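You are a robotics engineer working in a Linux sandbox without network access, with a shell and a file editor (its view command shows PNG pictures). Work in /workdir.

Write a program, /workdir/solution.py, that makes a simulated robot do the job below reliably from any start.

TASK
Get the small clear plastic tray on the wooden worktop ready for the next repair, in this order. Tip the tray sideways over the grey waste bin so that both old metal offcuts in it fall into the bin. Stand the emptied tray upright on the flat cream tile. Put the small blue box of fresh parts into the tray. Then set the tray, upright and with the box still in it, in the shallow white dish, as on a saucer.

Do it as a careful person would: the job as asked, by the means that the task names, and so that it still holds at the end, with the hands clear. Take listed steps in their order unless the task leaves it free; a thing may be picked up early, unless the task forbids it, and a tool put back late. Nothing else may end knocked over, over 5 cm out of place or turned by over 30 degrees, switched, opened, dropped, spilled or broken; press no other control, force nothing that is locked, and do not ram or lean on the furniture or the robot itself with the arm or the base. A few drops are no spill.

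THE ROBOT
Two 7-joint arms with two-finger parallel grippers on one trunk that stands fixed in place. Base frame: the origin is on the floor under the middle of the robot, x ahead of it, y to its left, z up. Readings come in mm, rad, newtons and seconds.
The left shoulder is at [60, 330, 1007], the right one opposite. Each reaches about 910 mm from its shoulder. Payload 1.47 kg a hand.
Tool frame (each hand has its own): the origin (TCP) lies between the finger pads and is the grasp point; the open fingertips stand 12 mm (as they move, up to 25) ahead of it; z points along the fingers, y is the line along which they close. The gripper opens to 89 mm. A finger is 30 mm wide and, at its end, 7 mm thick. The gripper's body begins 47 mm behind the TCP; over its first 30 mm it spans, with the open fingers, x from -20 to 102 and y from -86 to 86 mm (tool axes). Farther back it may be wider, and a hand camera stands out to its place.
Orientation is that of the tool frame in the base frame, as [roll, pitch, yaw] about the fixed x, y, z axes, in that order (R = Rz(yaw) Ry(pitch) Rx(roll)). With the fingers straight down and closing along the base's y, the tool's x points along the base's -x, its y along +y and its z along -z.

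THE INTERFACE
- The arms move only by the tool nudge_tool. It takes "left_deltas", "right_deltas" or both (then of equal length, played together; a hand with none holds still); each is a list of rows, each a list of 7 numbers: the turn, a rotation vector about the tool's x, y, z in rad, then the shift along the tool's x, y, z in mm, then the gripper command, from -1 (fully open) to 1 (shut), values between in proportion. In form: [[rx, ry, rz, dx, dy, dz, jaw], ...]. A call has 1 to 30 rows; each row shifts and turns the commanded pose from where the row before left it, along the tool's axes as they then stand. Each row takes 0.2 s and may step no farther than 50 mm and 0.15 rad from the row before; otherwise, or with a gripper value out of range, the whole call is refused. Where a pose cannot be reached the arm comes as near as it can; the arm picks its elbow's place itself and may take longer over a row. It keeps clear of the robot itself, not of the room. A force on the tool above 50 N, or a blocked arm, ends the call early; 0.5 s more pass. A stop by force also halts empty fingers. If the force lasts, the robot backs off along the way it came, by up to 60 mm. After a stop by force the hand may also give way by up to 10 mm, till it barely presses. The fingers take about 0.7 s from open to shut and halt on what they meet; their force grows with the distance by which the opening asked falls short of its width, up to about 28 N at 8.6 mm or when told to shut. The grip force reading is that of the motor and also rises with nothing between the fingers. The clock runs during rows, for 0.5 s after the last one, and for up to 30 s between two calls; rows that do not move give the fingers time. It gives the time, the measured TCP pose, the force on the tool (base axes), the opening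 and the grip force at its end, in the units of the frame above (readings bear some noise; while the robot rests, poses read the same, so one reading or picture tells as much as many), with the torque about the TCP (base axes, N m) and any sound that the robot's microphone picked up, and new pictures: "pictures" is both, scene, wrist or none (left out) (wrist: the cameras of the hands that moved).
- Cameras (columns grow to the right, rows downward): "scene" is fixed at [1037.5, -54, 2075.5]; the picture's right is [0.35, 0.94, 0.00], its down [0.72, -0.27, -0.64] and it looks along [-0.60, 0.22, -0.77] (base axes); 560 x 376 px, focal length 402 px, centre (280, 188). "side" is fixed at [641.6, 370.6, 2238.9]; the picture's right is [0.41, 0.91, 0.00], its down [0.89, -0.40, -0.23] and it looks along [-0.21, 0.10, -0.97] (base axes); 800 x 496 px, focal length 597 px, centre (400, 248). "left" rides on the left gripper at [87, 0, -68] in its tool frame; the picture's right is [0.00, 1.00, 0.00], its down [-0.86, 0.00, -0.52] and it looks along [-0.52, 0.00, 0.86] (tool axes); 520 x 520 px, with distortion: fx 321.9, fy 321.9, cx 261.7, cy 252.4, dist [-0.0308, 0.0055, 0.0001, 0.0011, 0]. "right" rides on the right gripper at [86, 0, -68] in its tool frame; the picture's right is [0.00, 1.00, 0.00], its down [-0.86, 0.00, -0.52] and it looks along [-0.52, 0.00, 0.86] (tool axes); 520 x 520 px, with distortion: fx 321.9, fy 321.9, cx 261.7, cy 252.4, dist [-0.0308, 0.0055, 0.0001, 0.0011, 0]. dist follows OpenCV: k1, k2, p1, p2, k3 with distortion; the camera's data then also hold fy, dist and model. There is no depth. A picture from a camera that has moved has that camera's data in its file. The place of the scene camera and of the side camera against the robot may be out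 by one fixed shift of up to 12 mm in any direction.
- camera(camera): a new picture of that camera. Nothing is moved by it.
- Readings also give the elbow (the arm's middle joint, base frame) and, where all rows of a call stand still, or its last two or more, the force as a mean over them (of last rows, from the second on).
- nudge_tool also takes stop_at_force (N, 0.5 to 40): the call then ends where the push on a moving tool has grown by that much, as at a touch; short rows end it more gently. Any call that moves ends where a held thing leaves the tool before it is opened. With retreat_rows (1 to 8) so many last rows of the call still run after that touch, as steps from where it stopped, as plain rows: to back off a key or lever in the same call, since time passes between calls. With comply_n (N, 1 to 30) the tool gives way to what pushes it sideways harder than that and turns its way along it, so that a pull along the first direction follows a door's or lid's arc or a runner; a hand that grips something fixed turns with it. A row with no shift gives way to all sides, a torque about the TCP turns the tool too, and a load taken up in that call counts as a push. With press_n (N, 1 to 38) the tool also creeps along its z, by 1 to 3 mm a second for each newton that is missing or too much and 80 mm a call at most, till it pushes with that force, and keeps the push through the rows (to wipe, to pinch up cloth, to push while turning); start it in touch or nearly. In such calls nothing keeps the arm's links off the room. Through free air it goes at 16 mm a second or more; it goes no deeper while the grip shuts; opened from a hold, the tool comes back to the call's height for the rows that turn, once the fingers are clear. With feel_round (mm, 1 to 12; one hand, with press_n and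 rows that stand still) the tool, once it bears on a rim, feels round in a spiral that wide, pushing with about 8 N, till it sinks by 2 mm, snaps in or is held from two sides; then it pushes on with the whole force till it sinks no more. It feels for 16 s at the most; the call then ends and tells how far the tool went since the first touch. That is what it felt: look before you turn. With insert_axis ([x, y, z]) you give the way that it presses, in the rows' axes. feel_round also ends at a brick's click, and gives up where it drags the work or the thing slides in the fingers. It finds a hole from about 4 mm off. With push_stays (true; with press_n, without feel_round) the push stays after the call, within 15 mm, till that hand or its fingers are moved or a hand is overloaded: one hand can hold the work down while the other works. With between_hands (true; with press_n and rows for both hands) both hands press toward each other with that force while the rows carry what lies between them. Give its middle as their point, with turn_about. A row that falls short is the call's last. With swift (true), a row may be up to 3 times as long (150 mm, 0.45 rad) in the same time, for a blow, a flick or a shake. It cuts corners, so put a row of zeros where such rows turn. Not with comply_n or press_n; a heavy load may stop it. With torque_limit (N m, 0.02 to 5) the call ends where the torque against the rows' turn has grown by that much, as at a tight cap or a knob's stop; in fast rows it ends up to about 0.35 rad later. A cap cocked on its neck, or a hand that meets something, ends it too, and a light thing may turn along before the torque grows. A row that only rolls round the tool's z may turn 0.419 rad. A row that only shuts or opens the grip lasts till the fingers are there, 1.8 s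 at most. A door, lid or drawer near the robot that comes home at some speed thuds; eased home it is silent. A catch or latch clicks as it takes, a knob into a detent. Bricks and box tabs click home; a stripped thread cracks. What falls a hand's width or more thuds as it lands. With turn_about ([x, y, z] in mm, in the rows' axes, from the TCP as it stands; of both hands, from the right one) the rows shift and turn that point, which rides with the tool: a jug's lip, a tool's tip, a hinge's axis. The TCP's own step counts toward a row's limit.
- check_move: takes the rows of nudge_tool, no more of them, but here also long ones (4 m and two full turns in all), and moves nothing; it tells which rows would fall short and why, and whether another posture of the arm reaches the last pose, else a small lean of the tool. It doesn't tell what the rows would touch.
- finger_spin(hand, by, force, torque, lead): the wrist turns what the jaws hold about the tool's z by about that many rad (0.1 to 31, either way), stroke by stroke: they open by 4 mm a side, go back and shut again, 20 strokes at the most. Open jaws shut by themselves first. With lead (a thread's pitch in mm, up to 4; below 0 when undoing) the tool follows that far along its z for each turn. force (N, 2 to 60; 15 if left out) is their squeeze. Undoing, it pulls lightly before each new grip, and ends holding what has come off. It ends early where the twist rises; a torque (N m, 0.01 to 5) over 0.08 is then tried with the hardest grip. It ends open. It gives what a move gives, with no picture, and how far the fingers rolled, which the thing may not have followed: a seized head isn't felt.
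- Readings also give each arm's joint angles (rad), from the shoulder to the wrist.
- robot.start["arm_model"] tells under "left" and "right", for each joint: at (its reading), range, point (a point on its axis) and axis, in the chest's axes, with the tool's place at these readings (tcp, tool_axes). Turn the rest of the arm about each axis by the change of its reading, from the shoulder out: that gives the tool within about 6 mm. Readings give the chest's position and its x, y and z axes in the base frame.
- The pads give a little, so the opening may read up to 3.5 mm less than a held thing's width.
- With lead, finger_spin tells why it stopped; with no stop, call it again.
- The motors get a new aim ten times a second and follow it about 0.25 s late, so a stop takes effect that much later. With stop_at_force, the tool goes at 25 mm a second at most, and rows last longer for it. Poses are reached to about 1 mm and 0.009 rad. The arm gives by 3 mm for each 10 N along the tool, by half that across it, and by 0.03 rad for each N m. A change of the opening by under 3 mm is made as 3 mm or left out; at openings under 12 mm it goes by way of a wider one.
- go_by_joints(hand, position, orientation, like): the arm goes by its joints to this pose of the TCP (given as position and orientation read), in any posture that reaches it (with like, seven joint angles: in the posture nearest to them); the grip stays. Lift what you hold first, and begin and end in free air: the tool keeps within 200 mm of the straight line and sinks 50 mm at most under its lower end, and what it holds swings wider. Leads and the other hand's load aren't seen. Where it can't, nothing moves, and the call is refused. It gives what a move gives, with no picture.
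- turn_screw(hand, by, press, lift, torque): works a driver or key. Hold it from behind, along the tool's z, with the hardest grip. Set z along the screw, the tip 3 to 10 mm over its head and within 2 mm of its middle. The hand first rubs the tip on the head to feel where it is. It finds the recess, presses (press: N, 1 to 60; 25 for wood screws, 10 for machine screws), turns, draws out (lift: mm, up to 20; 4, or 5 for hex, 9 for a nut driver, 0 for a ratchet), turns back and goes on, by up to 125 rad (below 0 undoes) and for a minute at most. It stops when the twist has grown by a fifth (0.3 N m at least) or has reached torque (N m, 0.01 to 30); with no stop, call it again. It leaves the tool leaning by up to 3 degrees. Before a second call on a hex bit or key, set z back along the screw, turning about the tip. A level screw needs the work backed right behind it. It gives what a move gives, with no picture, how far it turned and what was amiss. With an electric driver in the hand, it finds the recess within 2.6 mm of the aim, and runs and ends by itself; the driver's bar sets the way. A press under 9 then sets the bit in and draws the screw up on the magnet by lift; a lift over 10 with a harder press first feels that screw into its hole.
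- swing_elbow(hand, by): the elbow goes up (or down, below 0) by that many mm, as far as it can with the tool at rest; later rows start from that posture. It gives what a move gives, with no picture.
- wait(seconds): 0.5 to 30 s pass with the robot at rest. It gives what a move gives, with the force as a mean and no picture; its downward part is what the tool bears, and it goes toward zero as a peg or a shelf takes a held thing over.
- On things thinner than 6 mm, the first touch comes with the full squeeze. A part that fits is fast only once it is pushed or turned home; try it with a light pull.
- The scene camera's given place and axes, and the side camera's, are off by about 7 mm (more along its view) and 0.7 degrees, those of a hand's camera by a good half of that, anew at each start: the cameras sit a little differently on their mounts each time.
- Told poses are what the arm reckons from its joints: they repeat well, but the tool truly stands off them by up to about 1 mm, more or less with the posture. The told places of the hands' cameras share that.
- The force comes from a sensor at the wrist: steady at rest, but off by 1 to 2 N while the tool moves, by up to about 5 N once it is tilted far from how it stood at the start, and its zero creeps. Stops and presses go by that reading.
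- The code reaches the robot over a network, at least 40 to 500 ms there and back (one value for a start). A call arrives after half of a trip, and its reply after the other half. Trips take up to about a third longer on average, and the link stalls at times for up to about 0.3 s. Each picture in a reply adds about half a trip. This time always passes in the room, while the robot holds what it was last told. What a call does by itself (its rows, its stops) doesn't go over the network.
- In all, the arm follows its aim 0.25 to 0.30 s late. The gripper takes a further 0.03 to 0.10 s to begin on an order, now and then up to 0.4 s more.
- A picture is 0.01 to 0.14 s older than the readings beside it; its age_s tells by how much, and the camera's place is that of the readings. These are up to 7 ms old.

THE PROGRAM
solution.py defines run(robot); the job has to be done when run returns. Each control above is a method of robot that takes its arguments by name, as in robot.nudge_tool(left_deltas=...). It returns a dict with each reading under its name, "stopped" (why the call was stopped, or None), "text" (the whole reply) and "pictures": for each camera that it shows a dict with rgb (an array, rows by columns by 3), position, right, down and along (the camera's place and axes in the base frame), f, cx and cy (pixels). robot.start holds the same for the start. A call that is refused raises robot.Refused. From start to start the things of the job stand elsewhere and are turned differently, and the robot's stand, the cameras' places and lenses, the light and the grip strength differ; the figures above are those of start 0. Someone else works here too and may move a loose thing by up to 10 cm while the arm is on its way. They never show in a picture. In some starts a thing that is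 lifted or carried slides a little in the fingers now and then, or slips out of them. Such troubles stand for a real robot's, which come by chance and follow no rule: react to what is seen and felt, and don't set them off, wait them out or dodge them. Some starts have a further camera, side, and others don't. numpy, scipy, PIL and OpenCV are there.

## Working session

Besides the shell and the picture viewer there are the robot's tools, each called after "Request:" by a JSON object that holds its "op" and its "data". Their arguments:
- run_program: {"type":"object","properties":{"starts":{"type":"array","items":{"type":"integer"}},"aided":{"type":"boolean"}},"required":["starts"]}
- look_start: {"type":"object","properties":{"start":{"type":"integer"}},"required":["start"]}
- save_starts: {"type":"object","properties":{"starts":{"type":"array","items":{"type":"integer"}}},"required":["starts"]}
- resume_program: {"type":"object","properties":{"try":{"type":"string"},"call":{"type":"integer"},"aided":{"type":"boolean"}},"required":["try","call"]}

Start 0 reads:
time_s: 0.0
left_position: [327.0, 329.7, 1229.2]
left_orientation: [-3.142, -0.002, 3.14]
left_ft_force: [0.0, 0.0, 0.0]
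left_ft_torque: [0.0, 0.0, 0.0]
left_finger_gap: 88.8
left_gripper_force: 0.2
left_joint angles: [-1.129, -0.728, 0.518, 1.726, 0.379, 2.044, 2.594]
left_elbow: [15.1, 174.0, 1256.0]
right_position: [327.0, -329.9, 1229.3]
right_orientation: [-3.141, 0.0, -3.141]
right_ft_force: [0.0, 0.0, 0.0]
right_ft_torque: [0.0, 0.0, 0.0]
right_finger_gap: 88.8
right_gripper_force: 0.0
right_joint angles: [1.054, -0.702, -0.497, 1.731, -0.349, 2.025, -2.639]
right_elbow: [5.9, -475.9, 1261.2]
chest position: [-0.2, 0.0, 1007.2]
chest axes: [[1.0, 0.0, 0.0], [0.0, 1.0, 0.0], [0.0, 0.0, 1.0]]
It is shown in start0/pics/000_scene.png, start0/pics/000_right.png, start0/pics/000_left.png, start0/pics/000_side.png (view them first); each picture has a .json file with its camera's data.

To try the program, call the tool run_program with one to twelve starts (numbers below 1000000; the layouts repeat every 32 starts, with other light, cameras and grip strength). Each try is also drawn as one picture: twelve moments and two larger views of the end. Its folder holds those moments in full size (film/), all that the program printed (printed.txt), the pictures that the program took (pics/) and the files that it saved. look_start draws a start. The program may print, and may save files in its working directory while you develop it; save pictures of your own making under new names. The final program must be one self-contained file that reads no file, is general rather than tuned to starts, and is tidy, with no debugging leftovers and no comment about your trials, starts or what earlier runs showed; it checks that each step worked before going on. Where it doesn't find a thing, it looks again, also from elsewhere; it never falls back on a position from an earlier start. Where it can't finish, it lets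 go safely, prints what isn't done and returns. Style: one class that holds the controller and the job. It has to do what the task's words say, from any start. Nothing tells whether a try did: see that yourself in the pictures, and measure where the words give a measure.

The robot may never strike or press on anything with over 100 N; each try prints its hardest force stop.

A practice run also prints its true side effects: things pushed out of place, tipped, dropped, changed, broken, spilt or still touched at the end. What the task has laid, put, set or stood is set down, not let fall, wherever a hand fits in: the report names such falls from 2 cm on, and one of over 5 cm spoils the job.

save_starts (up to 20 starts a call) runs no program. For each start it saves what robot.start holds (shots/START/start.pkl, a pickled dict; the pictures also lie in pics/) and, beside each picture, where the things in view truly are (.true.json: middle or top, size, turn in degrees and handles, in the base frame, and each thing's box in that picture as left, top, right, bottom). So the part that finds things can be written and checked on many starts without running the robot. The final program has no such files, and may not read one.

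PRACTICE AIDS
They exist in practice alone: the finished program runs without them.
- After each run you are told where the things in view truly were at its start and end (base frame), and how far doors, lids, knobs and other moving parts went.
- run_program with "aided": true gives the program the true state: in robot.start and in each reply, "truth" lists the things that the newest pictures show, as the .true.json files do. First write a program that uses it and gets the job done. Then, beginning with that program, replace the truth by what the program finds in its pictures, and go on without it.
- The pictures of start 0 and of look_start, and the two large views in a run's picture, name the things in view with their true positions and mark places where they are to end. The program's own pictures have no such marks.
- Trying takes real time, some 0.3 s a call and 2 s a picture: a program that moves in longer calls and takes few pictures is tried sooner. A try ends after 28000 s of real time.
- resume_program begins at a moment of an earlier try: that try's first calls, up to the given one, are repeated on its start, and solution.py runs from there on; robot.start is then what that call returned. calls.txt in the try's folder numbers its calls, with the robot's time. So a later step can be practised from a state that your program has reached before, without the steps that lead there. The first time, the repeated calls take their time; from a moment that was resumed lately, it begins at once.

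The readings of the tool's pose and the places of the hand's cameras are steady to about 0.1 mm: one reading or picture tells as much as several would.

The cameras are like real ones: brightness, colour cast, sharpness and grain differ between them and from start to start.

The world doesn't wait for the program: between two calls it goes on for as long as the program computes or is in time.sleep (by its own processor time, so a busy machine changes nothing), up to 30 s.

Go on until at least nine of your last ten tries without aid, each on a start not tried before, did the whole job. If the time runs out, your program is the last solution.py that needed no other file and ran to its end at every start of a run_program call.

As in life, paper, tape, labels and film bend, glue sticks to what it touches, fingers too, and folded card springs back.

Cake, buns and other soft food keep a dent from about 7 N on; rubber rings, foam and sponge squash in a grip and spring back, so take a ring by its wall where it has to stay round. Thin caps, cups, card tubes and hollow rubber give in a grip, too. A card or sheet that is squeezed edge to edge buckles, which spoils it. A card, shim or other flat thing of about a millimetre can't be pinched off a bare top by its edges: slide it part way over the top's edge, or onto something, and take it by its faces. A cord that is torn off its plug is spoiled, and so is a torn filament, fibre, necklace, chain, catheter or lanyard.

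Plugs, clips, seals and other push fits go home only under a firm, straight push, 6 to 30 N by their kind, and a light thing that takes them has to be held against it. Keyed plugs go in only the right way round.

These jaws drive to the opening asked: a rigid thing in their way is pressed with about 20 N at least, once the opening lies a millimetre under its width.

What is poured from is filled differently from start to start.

```bash
cd /workdir; ls -laR . | head -50; for f in start0/pics/*.json; do echo $f; cat $f; echo; done; nproc; free -g; python3 -c "import cv2, numpy, scipy; print(cv2.__version__, numpy.__version__, scipy.__version__)"
```

```text
.:
total 16
drwxr-xr-x  4 agent agent 4096 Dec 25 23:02 .
drwxr-xr-x 22 root  root  4096 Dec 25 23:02 ..
drwxr-xr-x  2 agent agent 4096 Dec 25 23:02 pics
drwxr-xr-x  3 agent agent 4096 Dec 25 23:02 start0

./pics:
total 8
drwxr-xr-x 2 agent agent 4096 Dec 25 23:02 .
drwxr-xr-x 4 agent agent 4096 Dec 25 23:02 ..

./start0:
total 12
drwxr-xr-x 3 agent agent 4096 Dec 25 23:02 .
drwxr-xr-x 4 agent agent 4096 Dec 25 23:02 ..
drwxr-xr-x 2 agent agent 4096 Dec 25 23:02 pics

./start0/pics:
total 1832
drwxr-xr-x 2 agent agent   4096 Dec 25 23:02 .
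drwxr-xr-x 3 agent agent   4096 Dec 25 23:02 ..
-rw-r--r-- 1 agent agent    268 Jan  1  1970 000_left.json
-rw-r--r-- 1 agent agent 374815 Jan  1  1970 000_left.png
-rw-r--r-- 1 agent agent    270 Jan  1  1970 000_right.json
-rw-r--r-- 1 agent agent 486608 Jan  1  1970 000_right.png
-rw-r--r-- 1 agent agent    196 Jan  1  1970 000_scene.json
-rw-r--r-- 1 agent agent 337891 Jan  1  1970 000_scene.png
-rw-r--r-- 1 agent agent    194 Jan  1  1970 000_side.json
-rw-r--r-- 1 agent agent 644860 Jan  1  1970 000_side.png
start0/pics/000_left.json
{"position": [241.1, 329.5, 1297.3], "right": [0.0016, 1.0, 0.0008], "down": [0.856, -0.0018, 0.517], "along": [0.517, -0.0001, -0.856], "f": 321.9, "cx": 261.7, "cy": 252.4, "fy": 321.9, "dist": [-0.0308, 0.0055, 0.0001, 0.0011, 0], "model": "radial", "age_s": 0.034}
start0/pics/000_right.json
{"position": [240.4, -329.2, 1297.8], "right": [0.0005, 1.0, 0.0003], "down": [0.8558, -0.0005, 0.5174], "along": [0.5174, -0.0, -0.8558], "f": 321.9, "cx": 261.7, "cy": 252.4, "fy": 321.9, "dist": [-0.0308, 0.0055, 0.0001, 0.0011, 0], "model": "radial", "age_s": 0.043}
start0/pics/000_scene.json
{"position": [1037.5, -54.0, 2075.5], "right": [0.3513, 0.9362, 0.0], "down": [0.7205, -0.2704, -0.6386], "along": [-0.5979, 0.2244, -0.7696], "f": 402.3, "cx": 280.0, "cy": 188.0, "age_s": 0.097}
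start0/pics/000_side.json
{"position": [641.6, 370.6, 2238.9], "right": [0.4075, 0.9132, 0.0], "down": [0.8878, -0.3962, -0.2343], "along": [-0.214, 0.0955, -0.9722], "f": 597.1, "cx": 400.0, "cy": 248.0, "age_s": 0.053}
2
               total        used        free      shared  buff/cache   available
Mem:               3           0           3           0           0           3
Swap:              0           0           0
4.12.0 2.3.5 1.16.1
```

View /workdir/start0/pics/000_scene.png

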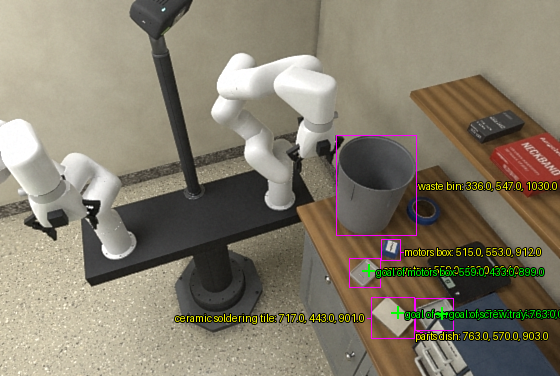

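View /workdir/start0/pics/000_side.png

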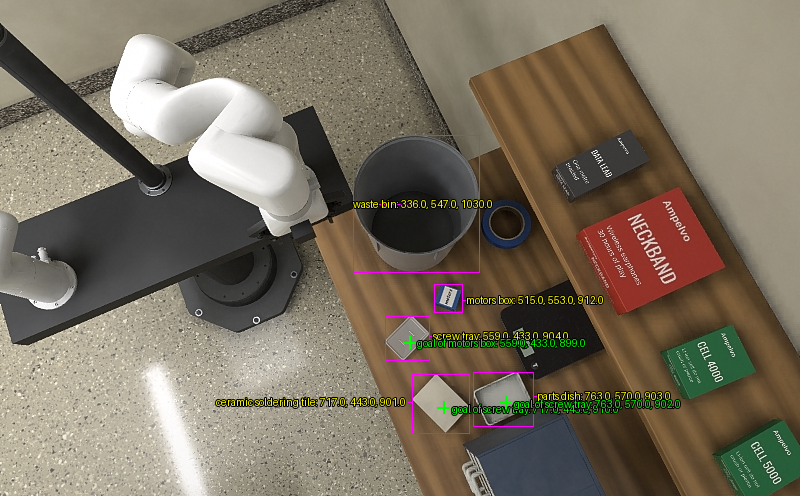

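View /workdir/start0/pics/000_left.png

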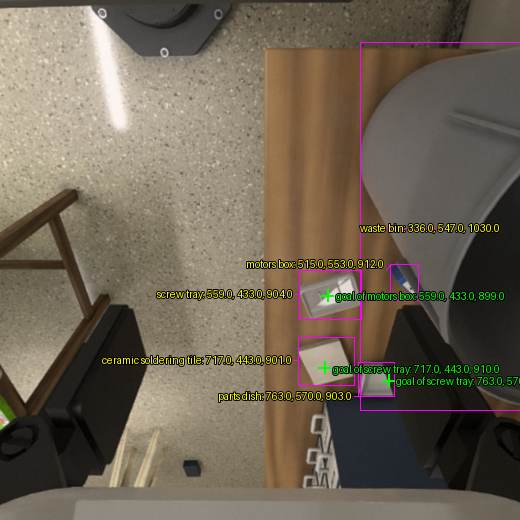

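View /workdir/start0/pics/000_right.png

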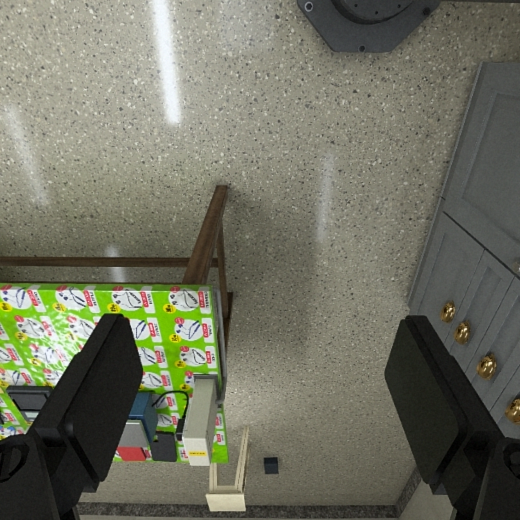

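Request:
{"op": "save_starts", "data": {"starts": [0,1,2,3,4,5,6,7,8,9,10,11,12,13,14,15,16,17,18,19]}}

```text
shots/0: start.pkl, pics/000_scene.true.json, pics/000_right.true.json, pics/000_left.true.json, pics/000_side.true.json
shots/1: start.pkl, pics/000_scene.true.json, pics/000_right.true.json, pics/000_left.true.json, pics/000_side.true.json
shots/2: start.pkl, pics/000_scene.true.json, pics/000_right.true.json, pics/000_left.true.json, pics/000_side.true.json
shots/3: start.pkl, pics/000_scene.true.json, pics/000_right.true.json, pics/000_left.true.json, pics/000_side.true.json
shots/4: start.pkl, pics/000_scene.true.json, pics/000_right.true.json, pics/000_left.true.json, pics/000_side.true.json
shots/5: start.pkl, pics/000_scene.true.json, pics/000_right.true.json, pics/000_left.true.json, pics/000_side.true.json
shots/6: start.pkl, pics/000_scene.true.json, pics/000_right.true.json, pics/000_left.true.json, pics/000_side.true.json
shots/7: start.pkl, pics/000_scene.true.json, pics/000_right.true.json, pics/000_left.true.json, pics/000_side.true.json
shots/8: start.pkl, pics/000_scene.true.json, pics/000_right.true.json, pics/000_left.true.json, pics/000_side.true.json
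shots/9: start.pkl, pics/000_scene.true.json, pics/000_right.true.json, pics/000_left.true.json, pics/000_side.true.json
shots/10: start.pkl, pics/000_scene.true.json, pics/000_right.true.json, pics/000_left.true.json, pics/000_side.true.json
shots/11: start.pkl, pics/000_scene.true.json, pics/000_right.true.json, pics/000_left.true.json, pics/000_side.true.json
shots/12: start.pkl, pics/000_scene.true.json, pics/000_right.true.json, pics/000_left.true.json, pics/000_side.true.json
shots/13: start.pkl, pics/000_scene.true.json, pics/000_right.true.json, pics/000_left.true.json, pics/000_side.true.json
shots/14: start.pkl, pics/000_scene.true.json, pics/000_right.true.json, pics/000_left.true.json, pics/000_side.true.json
shots/15: start.pkl, pics/000_scene.true.json, pics/000_right.true.json, pics/000_left.true.json, pics/000_side.true.json
shots/16: start.pkl, pics/000_scene.true.json, pics/000_right.true.json, pics/000_left.true.json, pics/000_side.true.json
shots/17: start.pkl, pics/000_scene.true.json, pics/000_right.true.json, pics/000_left.true.json, pics/000_side.true.json
shots/18: start.pkl, pics/000_scene.true.json, pics/000_right.true.json, pics/000_left.true.json, pics/000_side.true.json
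shots/19: start.pkl, pics/000_scene.true.json, pics/000_right.true.json, pics/000_left.true.json, pics/000_side.true.json
```

```bash
cd /workdir; ls -R shots/0; for f in shots/0/pics/*.true.json; do echo $f; cat $f; echo; done; python3 -c "
import pickle
d=pickle.load(open('shots/0/start.pkl','rb'))
for k,v in d.items():
    if k=='pictures':
        for c,p in v.items(): print(c,{a:(b if a!='rgb' else b.shape) for a,b in p.items()})
    else: print(k,repr(v))
"; pip list 2>/dev/null
```

```text
shots/0:
pics
start.pkl

shots/0/pics:
000_left.json
000_left.png
000_left.true.json
000_right.json
000_right.png
000_right.true.json
000_scene.json
000_scene.png
000_scene.true.json
000_side.json
000_side.png
000_side.true.json
shots/0/pics/000_left.true.json
{"time_s": 0.0, "things": [{"name": "screw tray", "centre": [559.0, 433.0, 904.0], "size": [60.0, 85.0, 18.0], "yaw": 21.0, "tilt": 0, "foot_top_z": [895.0, 913.0], "box": [299, 270, 361, 319]}, {"name": "waste bin", "centre": [336.0, 547.0, 1030.0], "size": [240.0, 240.0, 270.0], "yaw": 87.0, "tilt": 0, "foot_top_z": [895.0, 1165.0], "box": [360, 42, 535, 410]}, {"name": "ceramic soldering tile", "centre": [717.0, 443.0, 901.0], "size": [100.0, 76.0, 12.0], "yaw": 22.0, "tilt": 0, "foot_top_z": [895.0, 907.0], "box": [298, 337, 354, 385]}, {"name": "motors box", "centre": [515.0, 553.0, 912.0], "size": [46.0, 48.0, 34.0], "yaw": 137.0, "tilt": 0, "foot_top_z": [895.0, 929.0], "box": [390, 264, 418, 300]}, {"name": "screw tray", "top": [559.0, 433.0, 899.0], "size": [54.0, 79.0], "yaw": 21.0}, {"name": "parts dish", "centre": [763.0, 570.0, 903.0], "size": [110.0, 80.0, 16.0], "yaw": 90.0, "tilt": 0, "foot_top_z": [895.0, 911.0], "box": [358, 362, 394, 396]}]}
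shots/0/pics/000_right.true.json
{"time_s": 0.0, "things": [{"name": "screw tray", "centre": [559.0, 433.0, 904.0], "size": [60.0, 85.0, 18.0], "yaw": 21.0, "tilt": 0, "foot_top_z": [895.0, 913.0]}, {"name": "waste bin", "centre": [336.0, 547.0, 1030.0], "size": [240.0, 240.0, 270.0], "yaw": 87.0, "tilt": 0, "foot_top_z": [895.0, 1165.0]}, {"name": "ceramic soldering tile", "centre": [717.0, 443.0, 901.0], "size": [100.0, 76.0, 12.0], "yaw": 22.0, "tilt": 0, "foot_top_z": [895.0, 907.0]}, {"name": "motors box", "centre": [515.0, 553.0, 912.0], "size": [46.0, 48.0, 34.0], "yaw": 137.0, "tilt": 0, "foot_top_z": [895.0, 929.0]}, {"name": "screw tray", "top": [559.0, 433.0, 899.0], "size": [54.0, 79.0], "yaw": 21.0}, {"name": "parts dish", "centre": [763.0, 570.0, 903.0], "size": [110.0, 80.0, 16.0], "yaw": 90.0, "tilt": 0, "foot_top_z": [895.0, 911.0]}]}
shots/0/pics/000_scene.true.json
{"time_s": 0.0, "things": [{"name": "screw tray", "centre": [559.0, 433.0, 904.0], "size": [60.0, 85.0, 18.0], "yaw": 21.0, "tilt": 0, "foot_top_z": [895.0, 913.0], "box": [349, 258, 380, 287]}, {"name": "waste bin", "centre": [336.0, 547.0, 1030.0], "size": [240.0, 240.0, 270.0], "yaw": 87.0, "tilt": 0, "foot_top_z": [895.0, 1165.0], "box": [336, 135, 416, 235]}, {"name": "ceramic soldering tile", "centre": [717.0, 443.0, 901.0], "size": [100.0, 76.0, 12.0], "yaw": 22.0, "tilt": 0, "foot_top_z": [895.0, 907.0], "box": [371, 297, 414, 338]}, {"name": "motors box", "centre": [515.0, 553.0, 912.0], "size": [46.0, 48.0, 34.0], "yaw": 137.0, "tilt": 0, "foot_top_z": [895.0, 929.0], "box": [381, 239, 400, 260]}, {"name": "screw tray", "top": [559.0, 433.0, 899.0], "size": [54.0, 79.0], "yaw": 21.0}, {"name": "parts dish", "centre": [763.0, 570.0, 903.0], "size": [110.0, 80.0, 16.0], "yaw": 90.0,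 "tilt": 0, "foot_top_z": [895.0, 911.0], "box": [415, 298, 453, 330]}]}
shots/0/pics/000_side.true.json
{"time_s": 0.0, "things": [{"name": "screw tray", "centre": [559.0, 433.0, 904.0], "size": [60.0, 85.0, 18.0], "yaw": 21.0, "tilt": 0, "foot_top_z": [895.0, 913.0], "box": [385, 316, 429, 360]}, {"name": "waste bin", "centre": [336.0, 547.0, 1030.0], "size": [240.0, 240.0, 270.0], "yaw": 87.0, "tilt": 0, "foot_top_z": [895.0, 1165.0], "box": [353, 135, 479, 272]}, {"name": "ceramic soldering tile", "centre": [717.0, 443.0, 901.0], "size": [100.0, 76.0, 12.0], "yaw": 22.0, "tilt": 0, "foot_top_z": [895.0, 907.0], "box": [412, 374, 469, 433]}, {"name": "motors box", "centre": [515.0, 553.0, 912.0], "size": [46.0, 48.0, 34.0], "yaw": 137.0, "tilt": 0, "foot_top_z": [895.0, 929.0], "box": [434, 284, 462, 312]}, {"name": "screw tray", "top": [559.0, 433.0, 899.0], "size": [54.0, 79.0], "yaw": 21.0}, {"name": "parts dish", "centre": [763.0, 570.0, 903.0], "size": [110.0, 80.0, 16.0], "yaw": 90.0, "tilt": 0, "foot_top_z": [895.0, 911.0], "box": [473, 372, 533, 426]}]}
stopped None
text 'time_s: 0.0\nleft_position: [327.0, 329.7, 1229.2]\nleft_orientation: [-3.142, -0.002, 3.14]\nleft_ft_force: [0.0, 0.0, 0.0]\nleft_ft_torque: [0.0, 0.0, 0.0]\nleft_finger_gap: 88.8\nleft_gripper_force: 0.2\nleft_joint angles: [-1.129, -0.728, 0.518, 1.726, 0.379, 2.044, 2.594]\nleft_elbow: [15.1, 174.0, 1256.0]\nright_position: [327.0, -329.9, 1229.3]\nright_orientation: [-3.141, 0.0, -3.141]\nright_ft_force: [0.0, 0.0, 0.0]\nright_ft_torque: [0.0, 0.0, 0.0]\nright_finger_gap: 88.8\nright_gripper_force: 0.0\nright_joint angles: [1.054, -0.702, -0.497, 1.731, -0.349, 2.025, -2.639]\nright_elbow: [5.9, -475.9, 1261.2]\nchest position: [-0.2, 0.0, 1007.2]\nchest axes: [[1.0, 0.0, 0.0], [0.0, 1.0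, 0.0], [0.0, 0.0, 1.0]]'
time_s 0.0
left_position [327.0, 329.7, 1229.2]
left_orientation [-3.142, -0.002, 3.14]
left_ft_force [0.0, 0.0, 0.0]
left_ft_torque [0.0, 0.0, 0.0]
left_finger_gap 88.8
left_gripper_force 0.2
left_joint angles [-1.129, -0.728, 0.518, 1.726, 0.379, 2.044, 2.594]
left_elbow [15.1, 174.0, 1256.0]
right_position [327.0, -329.9, 1229.3]
right_orientation [-3.141, 0.0, -3.141]
right_ft_force [0.0, 0.0, 0.0]
right_ft_torque [0.0, 0.0, 0.0]
right_finger_gap 88.8
right_gripper_force 0.0
right_joint angles [1.054, -0.702, -0.497, 1.731, -0.349, 2.025, -2.639]
right_elbow [5.9, -475.9, 1261.2]
chest position [-0.2, 0.0, 1007.2]
chest axes [[1.0, 0.0, 0.0], [0.0, 1.0, 0.0], [0.0, 0.0, 1.0]]
scene {'position': array([1037.5,  -54. , 2075.5]), 'right': array([0.3513, 0.9362, 0.    ]), 'down': array([ 0.7205, -0.2704, -0.6386]), 'along': array([-0.5979,  0.2244, -0.7696]), 'f': 402.3, 'cx': 280.0, 'cy': 188.0, 'age_s': 0.097, 'rgb': (376, 560, 3)}
right {'position': array([ 240.4, -329.2, 1297.8]), 'right': array([5.e-04, 1.e+00, 3.e-04]), 'down': array([ 8.558e-01, -5.000e-04,  5.174e-01]), 'along': array([ 0.5174, -0.    , -0.8558]), 'f': 321.9, 'cx': 261.7, 'cy': 252.4, 'fy': 321.9, 'dist': array([-0.0308,  0.0055,  0.0001,  0.0011,  0.    ]), 'model': 'radial', 'age_s': 0.043, 'rgb': (520, 520, 3)}
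left {'position': array([ 241.1,  329.5, 1297.3]), 'right': array([1.6e-03, 1.0e+00, 8.0e-04]), 'down': array([ 0.856 , -0.0018,  0.517 ]), 'along': array([ 5.17e-01, -1.00e-04, -8.56e-01]), 'f': 321.9, 'cx': 261.7, 'cy': 252.4, 'fy': 321.9, 'dist': array([-0.0308,  0.0055,  0.0001,  0.0011,  0.    ]), 'model': 'radial', 'age_s': 0.034, 'rgb': (520, 520, 3)}
side {'position': array([ 641.6,  370.6, 2238.9]), 'right': array([0.4075, 0.9132, 0.    ]), 'down': array([ 0.8878, -0.3962, -0.2343]), 'along': array([-0.214 ,  0.0955, -0.9722]), 'f': 597.1, 'cx': 400.0, 'cy': 248.0, 'age_s': 0.053, 'rgb': (496, 800, 3)}
arm_model {'left': {'at': [-1.12905, -0.72745, 0.51906, 1.72578, 0.37909, 2.04448, 2.59408], 'range': [[-3.05433, 3.05433], [-2.02458, 2.05949], [-3.05433, 3.05433], [-0.05236, 3.15905], [-3.05433, 3.05433], [-1.65806, 3.10669], [-3.05433, 3.05433]], 'point': [[60.0, 330.0, 0.0], [60.0, 330.0, 0.0], [-23.3, 153.9, 218.8], [14.8, 173.5, 249.2], [262.3, 290.4, 469.2], [262.3, 290.4, 469.2], [327.1, 329.8, 372.1]], 'axis': [[0.0, 0.0, -1.0], [-0.904, 0.4275, 0.0], [0.2842, 0.6011, -0.7469], [-0.6266, 0.7061, 0.3298], [-0.7608, -0.4625, -0.4552], [-0.5196, 0.8544, 0.0003], [0.001, 0.0003, 1.0]], 'slides': [False, False, False, False, False, False, False], 'tcp': [327.0, 329.8, 222.3], 'tool_axes': [[-1.0, 0.0012, 0.001], [0.0012, 1.0, -0.0003], [-0.001, -0.0003, -1.0]]}, 'right': {'at': [1.05383, -0.7011, -0.49707, 1.73067, -0.34976, 2.02493, -2.63929], 'range': [[-3.05433, 3.05433], [-2.02458, 2.05949], [-3.05433, 3.05433], [-0.05236, 3.15905], [-3.05433, 3.05433], [-1.65806, 3.10669], [-3.05433, 3.05433]], 'point': [[60.0, -330.0, 0.0], [60.0, -330.0, 0.0], [-33.4, -494.3, 223.9], [5.8, -476.0, 253.7], [260.4, -366.3, 469.2], [260.4, -366.3, 469.2], [327.0, -329.8,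 372.1]], 'axis': [[0.0, 0.0, 1.0], [-0.8693, 0.4943, 0.0], [-0.3188, -0.5607, 0.7641], [-0.584, 0.7512, 0.3076], [0.7878, 0.433, 0.4381], [-0.4815, 0.8765, -0.0005], [-0.0003, -0.0007, -1.0]], 'slides': [False, False, False, False, False, False, False], 'tcp': [326.9, -329.9, 222.3], 'tool_axes': [[-1.0, 0.0, 0.0003], [0.0, 1.0, -0.0007], [-0.0003, -0.0007, -1.0]]}}
```

Request:
{"op": "save_starts", "data": {"starts": [20,21,22,23,24,25,26,27,28,29,30,31,32,33,34,35,36,37,38,39]}}

```text
shots/20: start.pkl, pics/000_scene.true.json, pics/000_right.true.json, pics/000_left.true.json, pics/000_side.true.json
shots/21: start.pkl, pics/000_scene.true.json, pics/000_right.true.json, pics/000_left.true.json, pics/000_side.true.json
shots/22: start.pkl, pics/000_scene.true.json, pics/000_right.true.json, pics/000_left.true.json, pics/000_side.true.json
shots/23: start.pkl, pics/000_scene.true.json, pics/000_right.true.json, pics/000_left.true.json, pics/000_side.true.json
shots/24: start.pkl, pics/000_scene.true.json, pics/000_right.true.json, pics/000_left.true.json, pics/000_side.true.json
shots/25: start.pkl, pics/000_scene.true.json, pics/000_right.true.json, pics/000_left.true.json, pics/000_side.true.json
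shots/26: start.pkl, pics/000_scene.true.json, pics/000_right.true.json, pics/000_left.true.json, pics/000_side.true.json
shots/27: start.pkl, pics/000_scene.true.json, pics/000_right.true.json, pics/000_left.true.json, pics/000_side.true.json
shots/28: start.pkl, pics/000_scene.true.json, pics/000_right.true.json, pics/000_left.true.json, pics/000_side.true.json
shots/29: start.pkl, pics/000_scene.true.json, pics/000_right.true.json, pics/000_left.true.json, pics/000_side.true.json
shots/30: start.pkl, pics/000_scene.true.json, pics/000_right.true.json, pics/000_left.true.json, pics/000_side.true.json
start 31: the simulator could not run this start; take another
shots/32: start.pkl, pics/000_scene.true.json, pics/000_right.true.json, pics/000_left.true.json, pics/000_side.true.json
shots/33: start.pkl, pics/000_scene.true.json, pics/000_right.true.json, pics/000_left.true.json, pics/000_side.true.json
shots/34: start.pkl, pics/000_scene.true.json, pics/000_right.true.json, pics/000_left.true.json, pics/000_side.true.json
shots/35: start.pkl, pics/000_scene.true.json, pics/000_right.true.json, pics/000_left.true.json, pics/000_side.true.json
shots/36: start.pkl, pics/000_scene.true.json, pics/000_right.true.json, pics/000_left.true.json, pics/000_side.true.json
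shots/37: start.pkl, pics/000_scene.true.json, pics/000_right.true.json, pics/000_left.true.json, pics/000_side.true.json
shots/38: start.pkl, pics/000_scene.true.json, pics/000_right.true.json, pics/000_left.true.json, pics/000_side.true.json
shots/39: start.pkl, pics/000_scene.true.json, pics/000_right.true.json, pics/000_left.true.json, pics/000_side.true.json
```

```bash
cd /workdir; cat > dump.py <<'E'
import pickle,json,glob,os,numpy as np
for s in sorted(int(x) for x in os.listdir('shots')):
    if not os.path.exists(f'shots/{s}/start.pkl'): continue
    d=pickle.load(open(f'shots/{s}/start.pkl','rb'))
    t=json.load(open(f'shots/{s}/pics/000_scene.true.json'))['things']
    print(s,'L',d['left_position'],'chest',d['chest position'],list(d['pictures']), 'scene',d['pictures']['scene']['position'], d['pictures']['scene']['f'])
    print('   ',' | '.join(f"{x['name'][-5:]} {[int(a) for a in x['centre']]} {[int(a) for a in x['size']]} {int(x['yaw'])}" for x in t if 'centre' in x))
E
python3 dump.py
```

```text
0 L [327.0, 329.7, 1229.2] chest [-0.2, 0.0, 1007.2] ['scene', 'right', 'left', 'side'] scene [1037.5  -54.  2075.5] 402.3
     tray [559, 433, 904] [60, 85, 18] 21 | e bin [336, 547, 1030] [240, 240, 270] 87 |  tile [717, 443, 901] [100, 76, 12] 22 | s box [515, 553, 912] [46, 48, 34] 137 |  dish [763, 570, 903] [110, 80, 16] 90
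1 L [433.6, 329.3, 1229.6] chest [0.0, -0.2, 1006.9] ['scene', 'right', 'left', 'side'] scene [ 357.8 -942.8 2183.3] 516.5
     tray [764, -35, 904] [60, 85, 18] -85 | e bin [535, 11, 1030] [240, 240, 270] -137 | ffcut [779, -33, 900] [18, 3, 3] -85 |  tile [767, -269, 901] [100, 76, 12] -106 | s box [666, -161, 912] [46, 48, 34] 46 |  dish [876, -141, 903] [110, 80, 16] 45 | e box [831, 244, 1337] [60, 140, 30] -42
2 L [433.5, 329.5, 1229.7] chest [0.1, -0.0, 1007.0] ['scene', 'right', 'left', 'side'] scene [ 206.  -704.2 1901. ] 439.5
     tray [906, -142, 904] [60, 85, 18] 64 | e bin [518, 39, 1030] [240, 240, 270] 55 |  tile [799, -307, 901] [100, 76, 12] 67 | s box [627, -139, 912] [46, 48, 34] 153 |  dish [789, -52, 903] [110, 80, 16] -35 |  tape [731, 259, 907] [112, 112, 25] 45
3 L [433.5, 329.1, 1229.4] chest [0.0, -0.1, 1007.0] ['scene', 'right', 'left', 'side'] scene [  611.  -1088.   1991.5] 482.1
     tray [631, -161, 904] [60, 85, 18] 176 | e bin [508, 85, 1030] [240, 240, 270] -53 |  tile [721, -248, 901] [100, 76, 12] -123 | s box [735, -42, 912] [46, 48, 34] 100 |  dish [818, -134, 903] [110, 80, 16] 68 | e box [831, 244, 1337] [60, 140, 30] -42
4 L [327.2, 330.1, 1229.4] chest [-0.1, -0.0, 1006.9] ['scene', 'right', 'left', 'side'] scene [ 980.6 -368.  1883.4] 391.7
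     tray [610, 439, 904] [60, 85, 18] -92 | e bin [385, 457, 1030] [240, 240, 270] -174 |  tile [692, 282, 901] [100, 76, 12] 40 | s box [565, 516, 912] [46, 48, 34] -119 |  dish [739, 431, 903] [110, 80, 16] -138 | e box [465, 710, 1337] [60, 140, 30] 3
5 L [433.9, 329.0, 1229.6] chest [0.0, 0.2, 1007.0] ['scene', 'right', 'left', 'side'] scene [ 435.8 -813.3 1850.2] 394.6
     tray [751, -249, 904] [60, 85, 18] -31 | e bin [540, 96, 1030] [240, 240, 270] 45 |  tile [642, -184, 901] [100, 76, 12] 178 | s box [664, -47, 912] [46, 48, 34] -83 |  dish [863, -193, 903] [110, 80, 16] -25 |  tape [724, 266, 907] [112, 112, 25] 45
6 L [433.8, 329.4, 1229.5] chest [0.1, 0.0, 1007.1] ['scene', 'right', 'left', 'side'] scene [ 605.5 -831.1 1750.1] 342.4
     tray [670, -146, 904] [60, 85, 18] -32 | e bin [538, 108, 1030] [240, 240, 270] -155 |  tile [726, -245, 901] [100, 76, 12] -155 | s box [798, -35, 912] [46, 48, 34] -29 |  dish [867, -132, 903] [110, 80, 16] 45 | e box [831, 244, 1337] [60, 140, 30] -42
7 L [433.6, 329.3, 1230.0] chest [0.0, 0.1, 1007.1] ['scene', 'right', 'left', 'side'] scene [1116.8 -367.9 1916.5] 316.8
     tray [622, -170, 904] [60, 85, 18] 99 | e bin [515, 12, 1030] [240, 240, 270] 130 | ffcut [636, -168, 900] [18, 3, 3] 99 |  tile [794, -308, 901] [100, 76, 12] -73 | s box [775, -57, 912] [46, 48, 34] 136 |  dish [907, -172, 903] [110, 80, 16] 45
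8 L [327.4, 330.4, 1229.2] chest [0.1, -0.2, 1007.1] ['scene', 'right', 'left', 'side'] scene [ 350.2 -758.2 1923.8] 401.8
     tray [645, -139, 904] [60, 85, 18] 31 | e bin [523, 25, 1030] [240, 240, 270] 34 |  tile [698, -320, 901] [100, 76, 12] 45 | s box [904, -167, 912] [46, 48, 34] 30 |  dish [786, -201, 903] [110, 80, 16] -138
9 L [433.5, 329.8, 1229.6] chest [-0.1, 0.1, 1006.9] ['scene', 'right', 'left', 'side'] scene [ 779.5 -586.8 1966.5] 345.8
     tray [630, -156, 904] [60, 85, 18] -33 | e bin [602, 95, 1030] [240, 240, 270] -48 | ffcut [622, -169, 900] [18, 3, 3] -33 |  tile [774, -218, 901] [100, 76, 12] -86 | s box [735, -61, 912] [46, 48, 34] 68 |  dish [886, -95, 903] [110, 80, 16] -178 | e box [831, 244, 1337] [60, 140, 30] -42
10 L [327.0, 330.0, 1229.5] chest [-0.1, -0.1, 1006.9] ['scene', 'right', 'left', 'side'] scene [ 541.5 -956.  2143.8] 508.0
     tray [629, -72, 904] [60, 85, 18] 87 | e bin [540, 152, 1030] [240, 240, 270] -47 |  tile [718, -207, 901] [100, 76, 12] -40 | s box [690, 40, 912] [46, 48, 34] 51 |  dish [842, -91, 903] [110, 80, 16] -60
11 L [326.9, 330.1, 1229.2] chest [0.0, 0.1, 1006.9] ['scene', 'right', 'left', 'side'] scene [ 909.3 -436.3 1977.1] 334.1
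     tray [684, -125, 904] [60, 85, 18] -124 | e bin [580, 119, 1030] [240, 240, 270] 143 |  tile [722, -251, 901] [100, 76, 12] 142 | s box [718, 1, 912] [46, 48, 34] 57 |  dish [872, -84, 903] [110, 80, 16] 28
12 L [326.9, 330.8, 1229.2] chest [0.0, 0.1, 1007.0] ['scene', 'right', 'left', 'side'] scene [ 348.2 -681.3 1952.9] 434.6
     tray [710, -1, 904] [60, 85, 18] 100 | e bin [539, 132, 1030] [240, 240, 270] -37 |  tile [720, -173, 901] [100, 76, 12] 163 | s box [781, -62, 912] [46, 48, 34] 150 |  dish [877, -124, 903] [110, 80, 16] -42
13 L [326.9, 329.9, 1229.9] chest [0.1, -0.1, 1006.7] ['scene', 'right', 'left', 'side'] scene [ 349.6 -736.9 1886.9] 419.2
     tray [741, -66, 904] [60, 85, 18] -39 | e bin [498, 88, 1030] [240, 240, 270] -55 |  tile [646, -167, 901] [100, 76, 12] 4 | s box [731, 58, 912] [46, 48, 34] -144 |  dish [847, -132, 903] [110, 80, 16] -173
14 L [327.3, 329.8, 1229.7] chest [0.1, -0.1, 1007.0] ['scene', 'right', 'left', 'side'] scene [ 775.7 -558.8 1989.1] 387.7
     tray [653, -177, 904] [60, 85, 18] -145 | e bin [539, 116, 1030] [240, 240, 270] -49 |  tile [703, -14, 901] [100, 76, 12] -44 | s box [765, 71, 912] [46, 48, 34] -154 |  dish [868, -127, 903] [110, 80, 16] 135
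15 L [326.9, 329.9, 1229.7] chest [0.0, 0.2, 1007.0] ['scene', 'right', 'left', 'side'] scene [  453.5 -1166.2  1858.9] 516.5
     tray [620, -101, 904] [60, 85, 18] 97 | e bin [518, 67, 1030] [240, 240, 270] 43 | ffcut [605, -103, 900] [18, 3, 3] 97 |  tile [712, -183, 901] [100, 76, 12] 49 | s box [672, 166, 912] [46, 48, 34] -89 |  dish [833, -124, 903] [110, 80, 16] 143
16 L [326.9, 330.1, 1229.9] chest [0.1, 0.0, 1007.0] ['scene', 'right', 'left', 'side'] scene [ 202.8 -536.7 1998.7] 462.8
     tray [699, -83, 904] [60, 85, 18] -11 | e bin [575, 110, 1030] [240, 240, 270] -39 |  tile [754, -265, 901] [100, 76, 12] 120 | s box [767, 43, 912] [46, 48, 34] 71 |  dish [876, -129, 903] [110, 80, 16] 59
17 L [327.2, 329.5, 1230.0] chest [0.0, -0.0, 1006.9] ['scene', 'right', 'left', 'side'] scene [1126.2 -372.  1777.4] 326.0
     tray [607, -143, 904] [60, 85, 18] 55 | e bin [537, 141, 1030] [240, 240, 270] -48 |  tile [704, -226, 901] [100, 76, 12] 169 | s box [684, -28, 912] [46, 48, 34] -99 |  dish [773, -91, 903] [110, 80, 16] -129
18 L [433.6, 329.6, 1229.6] chest [0.1, -0.1, 1006.9] ['scene', 'right', 'left', 'side'] scene [ 294.4 -801.3 1813.6] 363.9
     tray [643, -171, 904] [60, 85, 18] -178 | e bin [466, 37, 1030] [240, 240, 270] -52 |  tile [714, -327, 901] [100, 76, 12] 165 | s box [687, -78, 912] [46, 48, 34] -96 |  dish [783, -211, 903] [110, 80, 16] 48 | e box [795, 209, 1337] [60, 140, 30] -42 |  tape [660, 207, 907] [112, 112, 25] 45
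19 L [327.1, 329.9, 1229.6] chest [0.2, 0.2, 1006.9] ['scene', 'right', 'left', 'side'] scene [ 794.1 -677.1 1848.3] 326.8
     tray [636, -142, 904] [60, 85, 18] -70 | e bin [547, 78, 1030] [240, 240, 270] 29 | ffcut [650, -137, 900] [18, 3, 3] -70 | ffcut [622, -147, 900] [18, 3, 3] -70 |  tile [751, -249, 901] [100, 76, 12] 31 | s box [704, -28, 912] [46, 48, 34] -43 |  dish [832, -74, 903] [110, 80, 16] 137
20 L [433.4, 329.8, 1229.6] chest [-0.2, 0.2, 1007.0] ['scene', 'right', 'left', 'side'] scene [ 559.9 -820.3 1789.8] 373.7
     tray [625, -232, 904] [60, 85, 18] 144 | e bin [550, 62, 1030] [240, 240, 270] 75 | ffcut [616, -244, 900] [18, 3, 3] 144 |  tile [699, -155, 901] [100, 76, 12] 124 | s box [844, -37, 912] [46, 48, 34] 160 |  dish [875, -134, 903] [110, 80, 16] 48 | e box [831, 173, 1337] [60, 140, 30] -42
21 L [326.7, 329.9, 1229.6] chest [-0.1, 0.0, 1007.1] ['scene', 'right', 'left', 'side'] scene [ 790.5 -547.7 1946.9] 344.4
     tray [605, -51, 904] [60, 85, 18] -106 | e bin [515, 122, 1030] [240, 240, 270] 45 |  tile [678, -194, 901] [100, 76, 12] 8 | s box [774, 2, 912] [46, 48, 34] 141 |  dish [808, -115, 903] [110, 80, 16] 132
22 L [327.4, 329.8, 1229.5] chest [-0.0, 0.1, 1007.1] ['scene', 'right', 'left', 'side'] scene [ 914.9 -482.  1948.3] 310.6
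     tray [628, -184, 904] [60, 85, 18] -108 | e bin [559, 160, 1030] [240, 240, 270] -132 |  tile [742, -259, 901] [100, 76, 12] -15 | s box [800, 86, 912] [46, 48, 34] -122 |  dish [738, -9, 903] [110, 80, 16] 164
23 L [327.1, 330.4, 1229.9] chest [-0.0, 0.1, 1007.1] ['scene', 'right', 'left', 'side'] scene [1025.8 -233.  1996.2] 331.0
     tray [654, -100, 904] [60, 85, 18] 133 | e bin [526, 116, 1030] [240, 240, 270] 122 | ffcut [643, -110, 900] [18, 3, 3] 133 |  tile [753, -182, 901] [100, 76, 12] 27 | s box [777, 56, 912] [46, 48, 34] -105 |  dish [870, -93, 903] [110, 80, 16] 143
24 L [326.9, 330.0, 1229.8] chest [0.1, 0.1, 1007.0] ['scene', 'right', 'left', 'side'] scene [1220.  -151.5 1842.9] 337.0
     tray [627, -112, 904] [60, 85, 18] -55 | e bin [597, 167, 1030] [240, 240, 270] 136 |  tile [734, -187, 901] [100, 76, 12] -122 | s box [773, -49, 912] [46, 48, 34] -68 |  dish [880, -108, 903] [110, 80, 16] 17
25 L [327.0, 329.9, 1229.8] chest [0.1, 0.2, 1007.0] ['scene', 'right', 'left', 'side'] scene [ 754.3 -596.  1967.3] 335.1
     tray [716, -13, 904] [60, 85, 18] 150 | e bin [538, 93, 1030] [240, 240, 270] -129 |  tile [747, -270, 901] [100, 76, 12] 138 | s box [684, -200, 912] [46, 48, 34] -123 |  dish [858, -141, 903] [110, 80, 16] -123
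26 L [326.9, 330.2, 1229.7] chest [0.0, -0.0, 1007.0] ['scene', 'right', 'left', 'side'] scene [1050.4  -25.9 1947.4] 336.6
     tray [639, -180, 904] [60, 85, 18] -146 | e bin [506, 67, 1030] [240, 240, 270] 45 |  tile [734, -259, 901] [100, 76, 12] 80 | s box [699, 1, 912] [46, 48, 34] -66 |  dish [810, -138, 903] [110, 80, 16] 45
27 L [326.5, 329.4, 1230.1] chest [-0.1, 0.1, 1007.0] ['scene', 'right', 'left', 'side'] scene [ 970.  -348.  1931.4] 325.4
     tray [678, -78, 904] [60, 85, 18] 176 | e bin [477, 72, 1030] [240, 240, 270] -120 |  tile [696, -249, 901] [100, 76, 12] -41 | s box [810, -55, 912] [46, 48, 34] -46 |  dish [746, 11, 903] [110, 80, 16] -46
28 L [327.1, 330.4, 1229.7] chest [-0.1, 0.0, 1007.0] ['scene', 'right', 'left', 'side'] scene [ 483.2 -819.5 1691.7] 360.3
     tray [651, -28, 904] [60, 85, 18] -101 | e bin [590, 188, 1030] [240, 240, 270] 51 | ffcut [665, -31, 900] [18, 3, 3] -101 | ffcut [636, -25, 900] [18, 3, 3] -101 |  tile [767, -177, 901] [100, 76, 12] 14 | s box [803, 40, 912] [46, 48, 34] 54 |  dish [841, -71, 903] [110, 80, 16] -49
29 L [327.9, 330.4, 1229.0] chest [-0.0, -0.0, 1007.0] ['scene', 'right', 'left', 'side'] scene [  301.5 -1127.7  1971.7] 516.5
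     tray [713, -146, 904] [60, 85, 18] -119 | e bin [513, 8, 1030] [240, 240, 270] 40 |  tile [696, -301, 901] [100, 76, 12] 52 | s box [808, -52, 912] [46, 48, 34] 140 |  dish [896, -122, 903] [110, 80, 16] 45
30 L [433.4, 330.1, 1230.1] chest [-0.1, -0.2, 1006.9] ['scene', 'right', 'left', 'side'] scene [ 828.6 -706.1 1847. ] 340.4
     tray [752, -114, 904] [60, 85, 18] 16 | e bin [513, -21, 1030] [240, 240, 270] 168 | ffcut [747, -99, 900] [18, 3, 3] 16 |  tile [718, -272, 901] [100, 76, 12] 10 | s box [838, -22, 912] [46, 48, 34] -132 |  dish [876, -148, 903] [110, 80, 16] 38 | e box [831, 173, 1337] [60, 140, 30] -42
32 L [327.5, 329.3, 1229.8] chest [0.0, -0.1, 1006.9] ['scene', 'right', 'left', 'side'] scene [1140.2 -398.5 1789.5] 437.3
     tray [559, 433, 904] [60, 85, 18] 21 | e bin [336, 547, 1030] [240, 240, 270] 87 |  tile [717, 443, 901] [100, 76, 12] 22 | s box [515, 553, 912] [46, 48, 34] 137 |  dish [763, 570, 903] [110, 80, 16] 90
33 L [326.9, 330.1, 1229.5] chest [-0.1, 0.0, 1007.0] ['scene', 'right', 'left', 'side'] scene [ 444.5 -723.7 1923.9] 399.7
     tray [764, -35, 904] [60, 85, 18] -85 | e bin [535, 11, 1030] [240, 240, 270] -137 |  tile [767, -269, 901] [100, 76, 12] -106 | s box [666, -161, 912] [46, 48, 34] 46 |  dish [876, -141, 903] [110, 80, 16] 45
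34 L [433.4, 330.1, 1229.7] chest [-0.1, -0.1, 1007.1] ['scene', 'right', 'left', 'side'] scene [ 165.7 -621.7 1946.4] 475.6
     tray [906, -142, 904] [60, 85, 18] 64 | e bin [518, 39, 1030] [240, 240, 270] 55 |  tile [799, -307, 901] [100, 76, 12] 67 | s box [627, -139, 912] [46, 48, 34] 153 |  dish [789, -52, 903] [110, 80, 16] -35 |  tape [731, 259, 907] [112, 112, 25] 45
35 L [433.7, 329.5, 1229.6] chest [0.1, -0.0, 1006.8] ['scene', 'right', 'left', 'side'] scene [1070.5  -26.3 1922.9] 330.5
     tray [631, -161, 904] [60, 85, 18] 176 | e bin [508, 85, 1030] [240, 240, 270] -53 |  tile [721, -248, 901] [100, 76, 12] -123 | s box [735, -42, 912] [46, 48, 34] 100 |  dish [818, -134, 903] [110, 80, 16] 68 | e box [831, 244, 1337] [60, 140, 30] -42
36 L [327.0, 329.9, 1229.1] chest [0.2, 0.0, 1007.2] ['scene', 'right', 'left', 'side'] scene [ 482.3 -520.1 1929.8] 496.0
     tray [610, 439, 904] [60, 85, 18] -92 | e bin [385, 457, 1030] [240, 240, 270] -174 |  tile [692, 282, 901] [100, 76, 12] 40 | s box [565, 516, 912] [46, 48, 34] -119 |  dish [739, 431, 903] [110, 80, 16] -138 | e box [465, 710, 1337] [60, 140, 30] 3
37 L [327.4, 330.3, 1229.4] chest [-0.1, -0.1, 1007.0] ['scene', 'right', 'left', 'side'] scene [1056.5 -393.3 1949.3] 325.1
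     tray [751, -249, 904] [60, 85, 18] -31 | e bin [540, 96, 1030] [240, 240, 270] 45 |  tile [642, -184, 901] [100, 76, 12] 178 | s box [664, -47, 912] [46, 48, 34] -83 |  dish [863, -193, 903] [110, 80, 16] -25
38 L [326.9, 330.2, 1229.8] chest [-0.0, -0.0, 1007.1] ['scene', 'right', 'left', 'side'] scene [ 496.9 -767.  1851.1] 361.8
     tray [670, -146, 904] [60, 85, 18] -32 | e bin [538, 108, 1030] [240, 240, 270] -155 | ffcut [678, -134, 900] [18, 3, 3] -32 |  tile [726, -245, 901] [100, 76, 12] -155 | s box [798, -35, 912] [46, 48, 34] -29 |  dish [867, -132, 903] [110, 80, 16] 45
39 L [326.4, 330.9, 1229.3] chest [-0.1, -0.1, 1006.9] ['scene', 'right', 'left', 'side'] scene [ 738.6 -873.3 2261. ] 486.9
     tray [622, -170, 904] [60, 85, 18] 99 | e bin [515, 12, 1030] [240, 240, 270] 130 | ffcut [607, -173, 900] [18, 3, 3] 99 | ffcut [636, -168, 900] [18, 3, 3] 99 |  tile [794, -308, 901] [100, 76, 12] -73 | s box [775, -57, 912] [46, 48, 34] 136 |  dish [907, -172, 903] [110, 80, 16] 45
```

```bash
cd /workdir; mkdir -p view; cat > mont.py <<'E'
import pickle,os,numpy as np,cv2,sys
def mont(ims,n,path):
    h=max(i.shape[0] for i in ims); w=max(i.shape[1] for i in ims)
    rows=(len(ims)+n-1)//n
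    M=np.zeros((rows*h,n*w,3),np.uint8)
    for k,i in enumerate(ims):
        M[k//n*h:k//n*h+i.shape[0],k%n*w:k%n*w+i.shape[1]]=i
    cv2.imwrite(path,M[:,:,::-1])
if __name__=='__main__':
  for cam in ['scene','side','left']:
    ims=[]
    for s in range(12):
        d=pickle.load(open(f'shots/{s}/start.pkl','rb'))
        i=d['pictures'][cam]['rgb'].copy()
        cv2.putText(i,str(s),(5,25),0,1,(255,0,0),2)
        ims.append(i)
    mont(ims,3 if cam!='left' else 4,f'view/m_{cam}.png')
E
python3 mont.py
```

```text
(no output)
```

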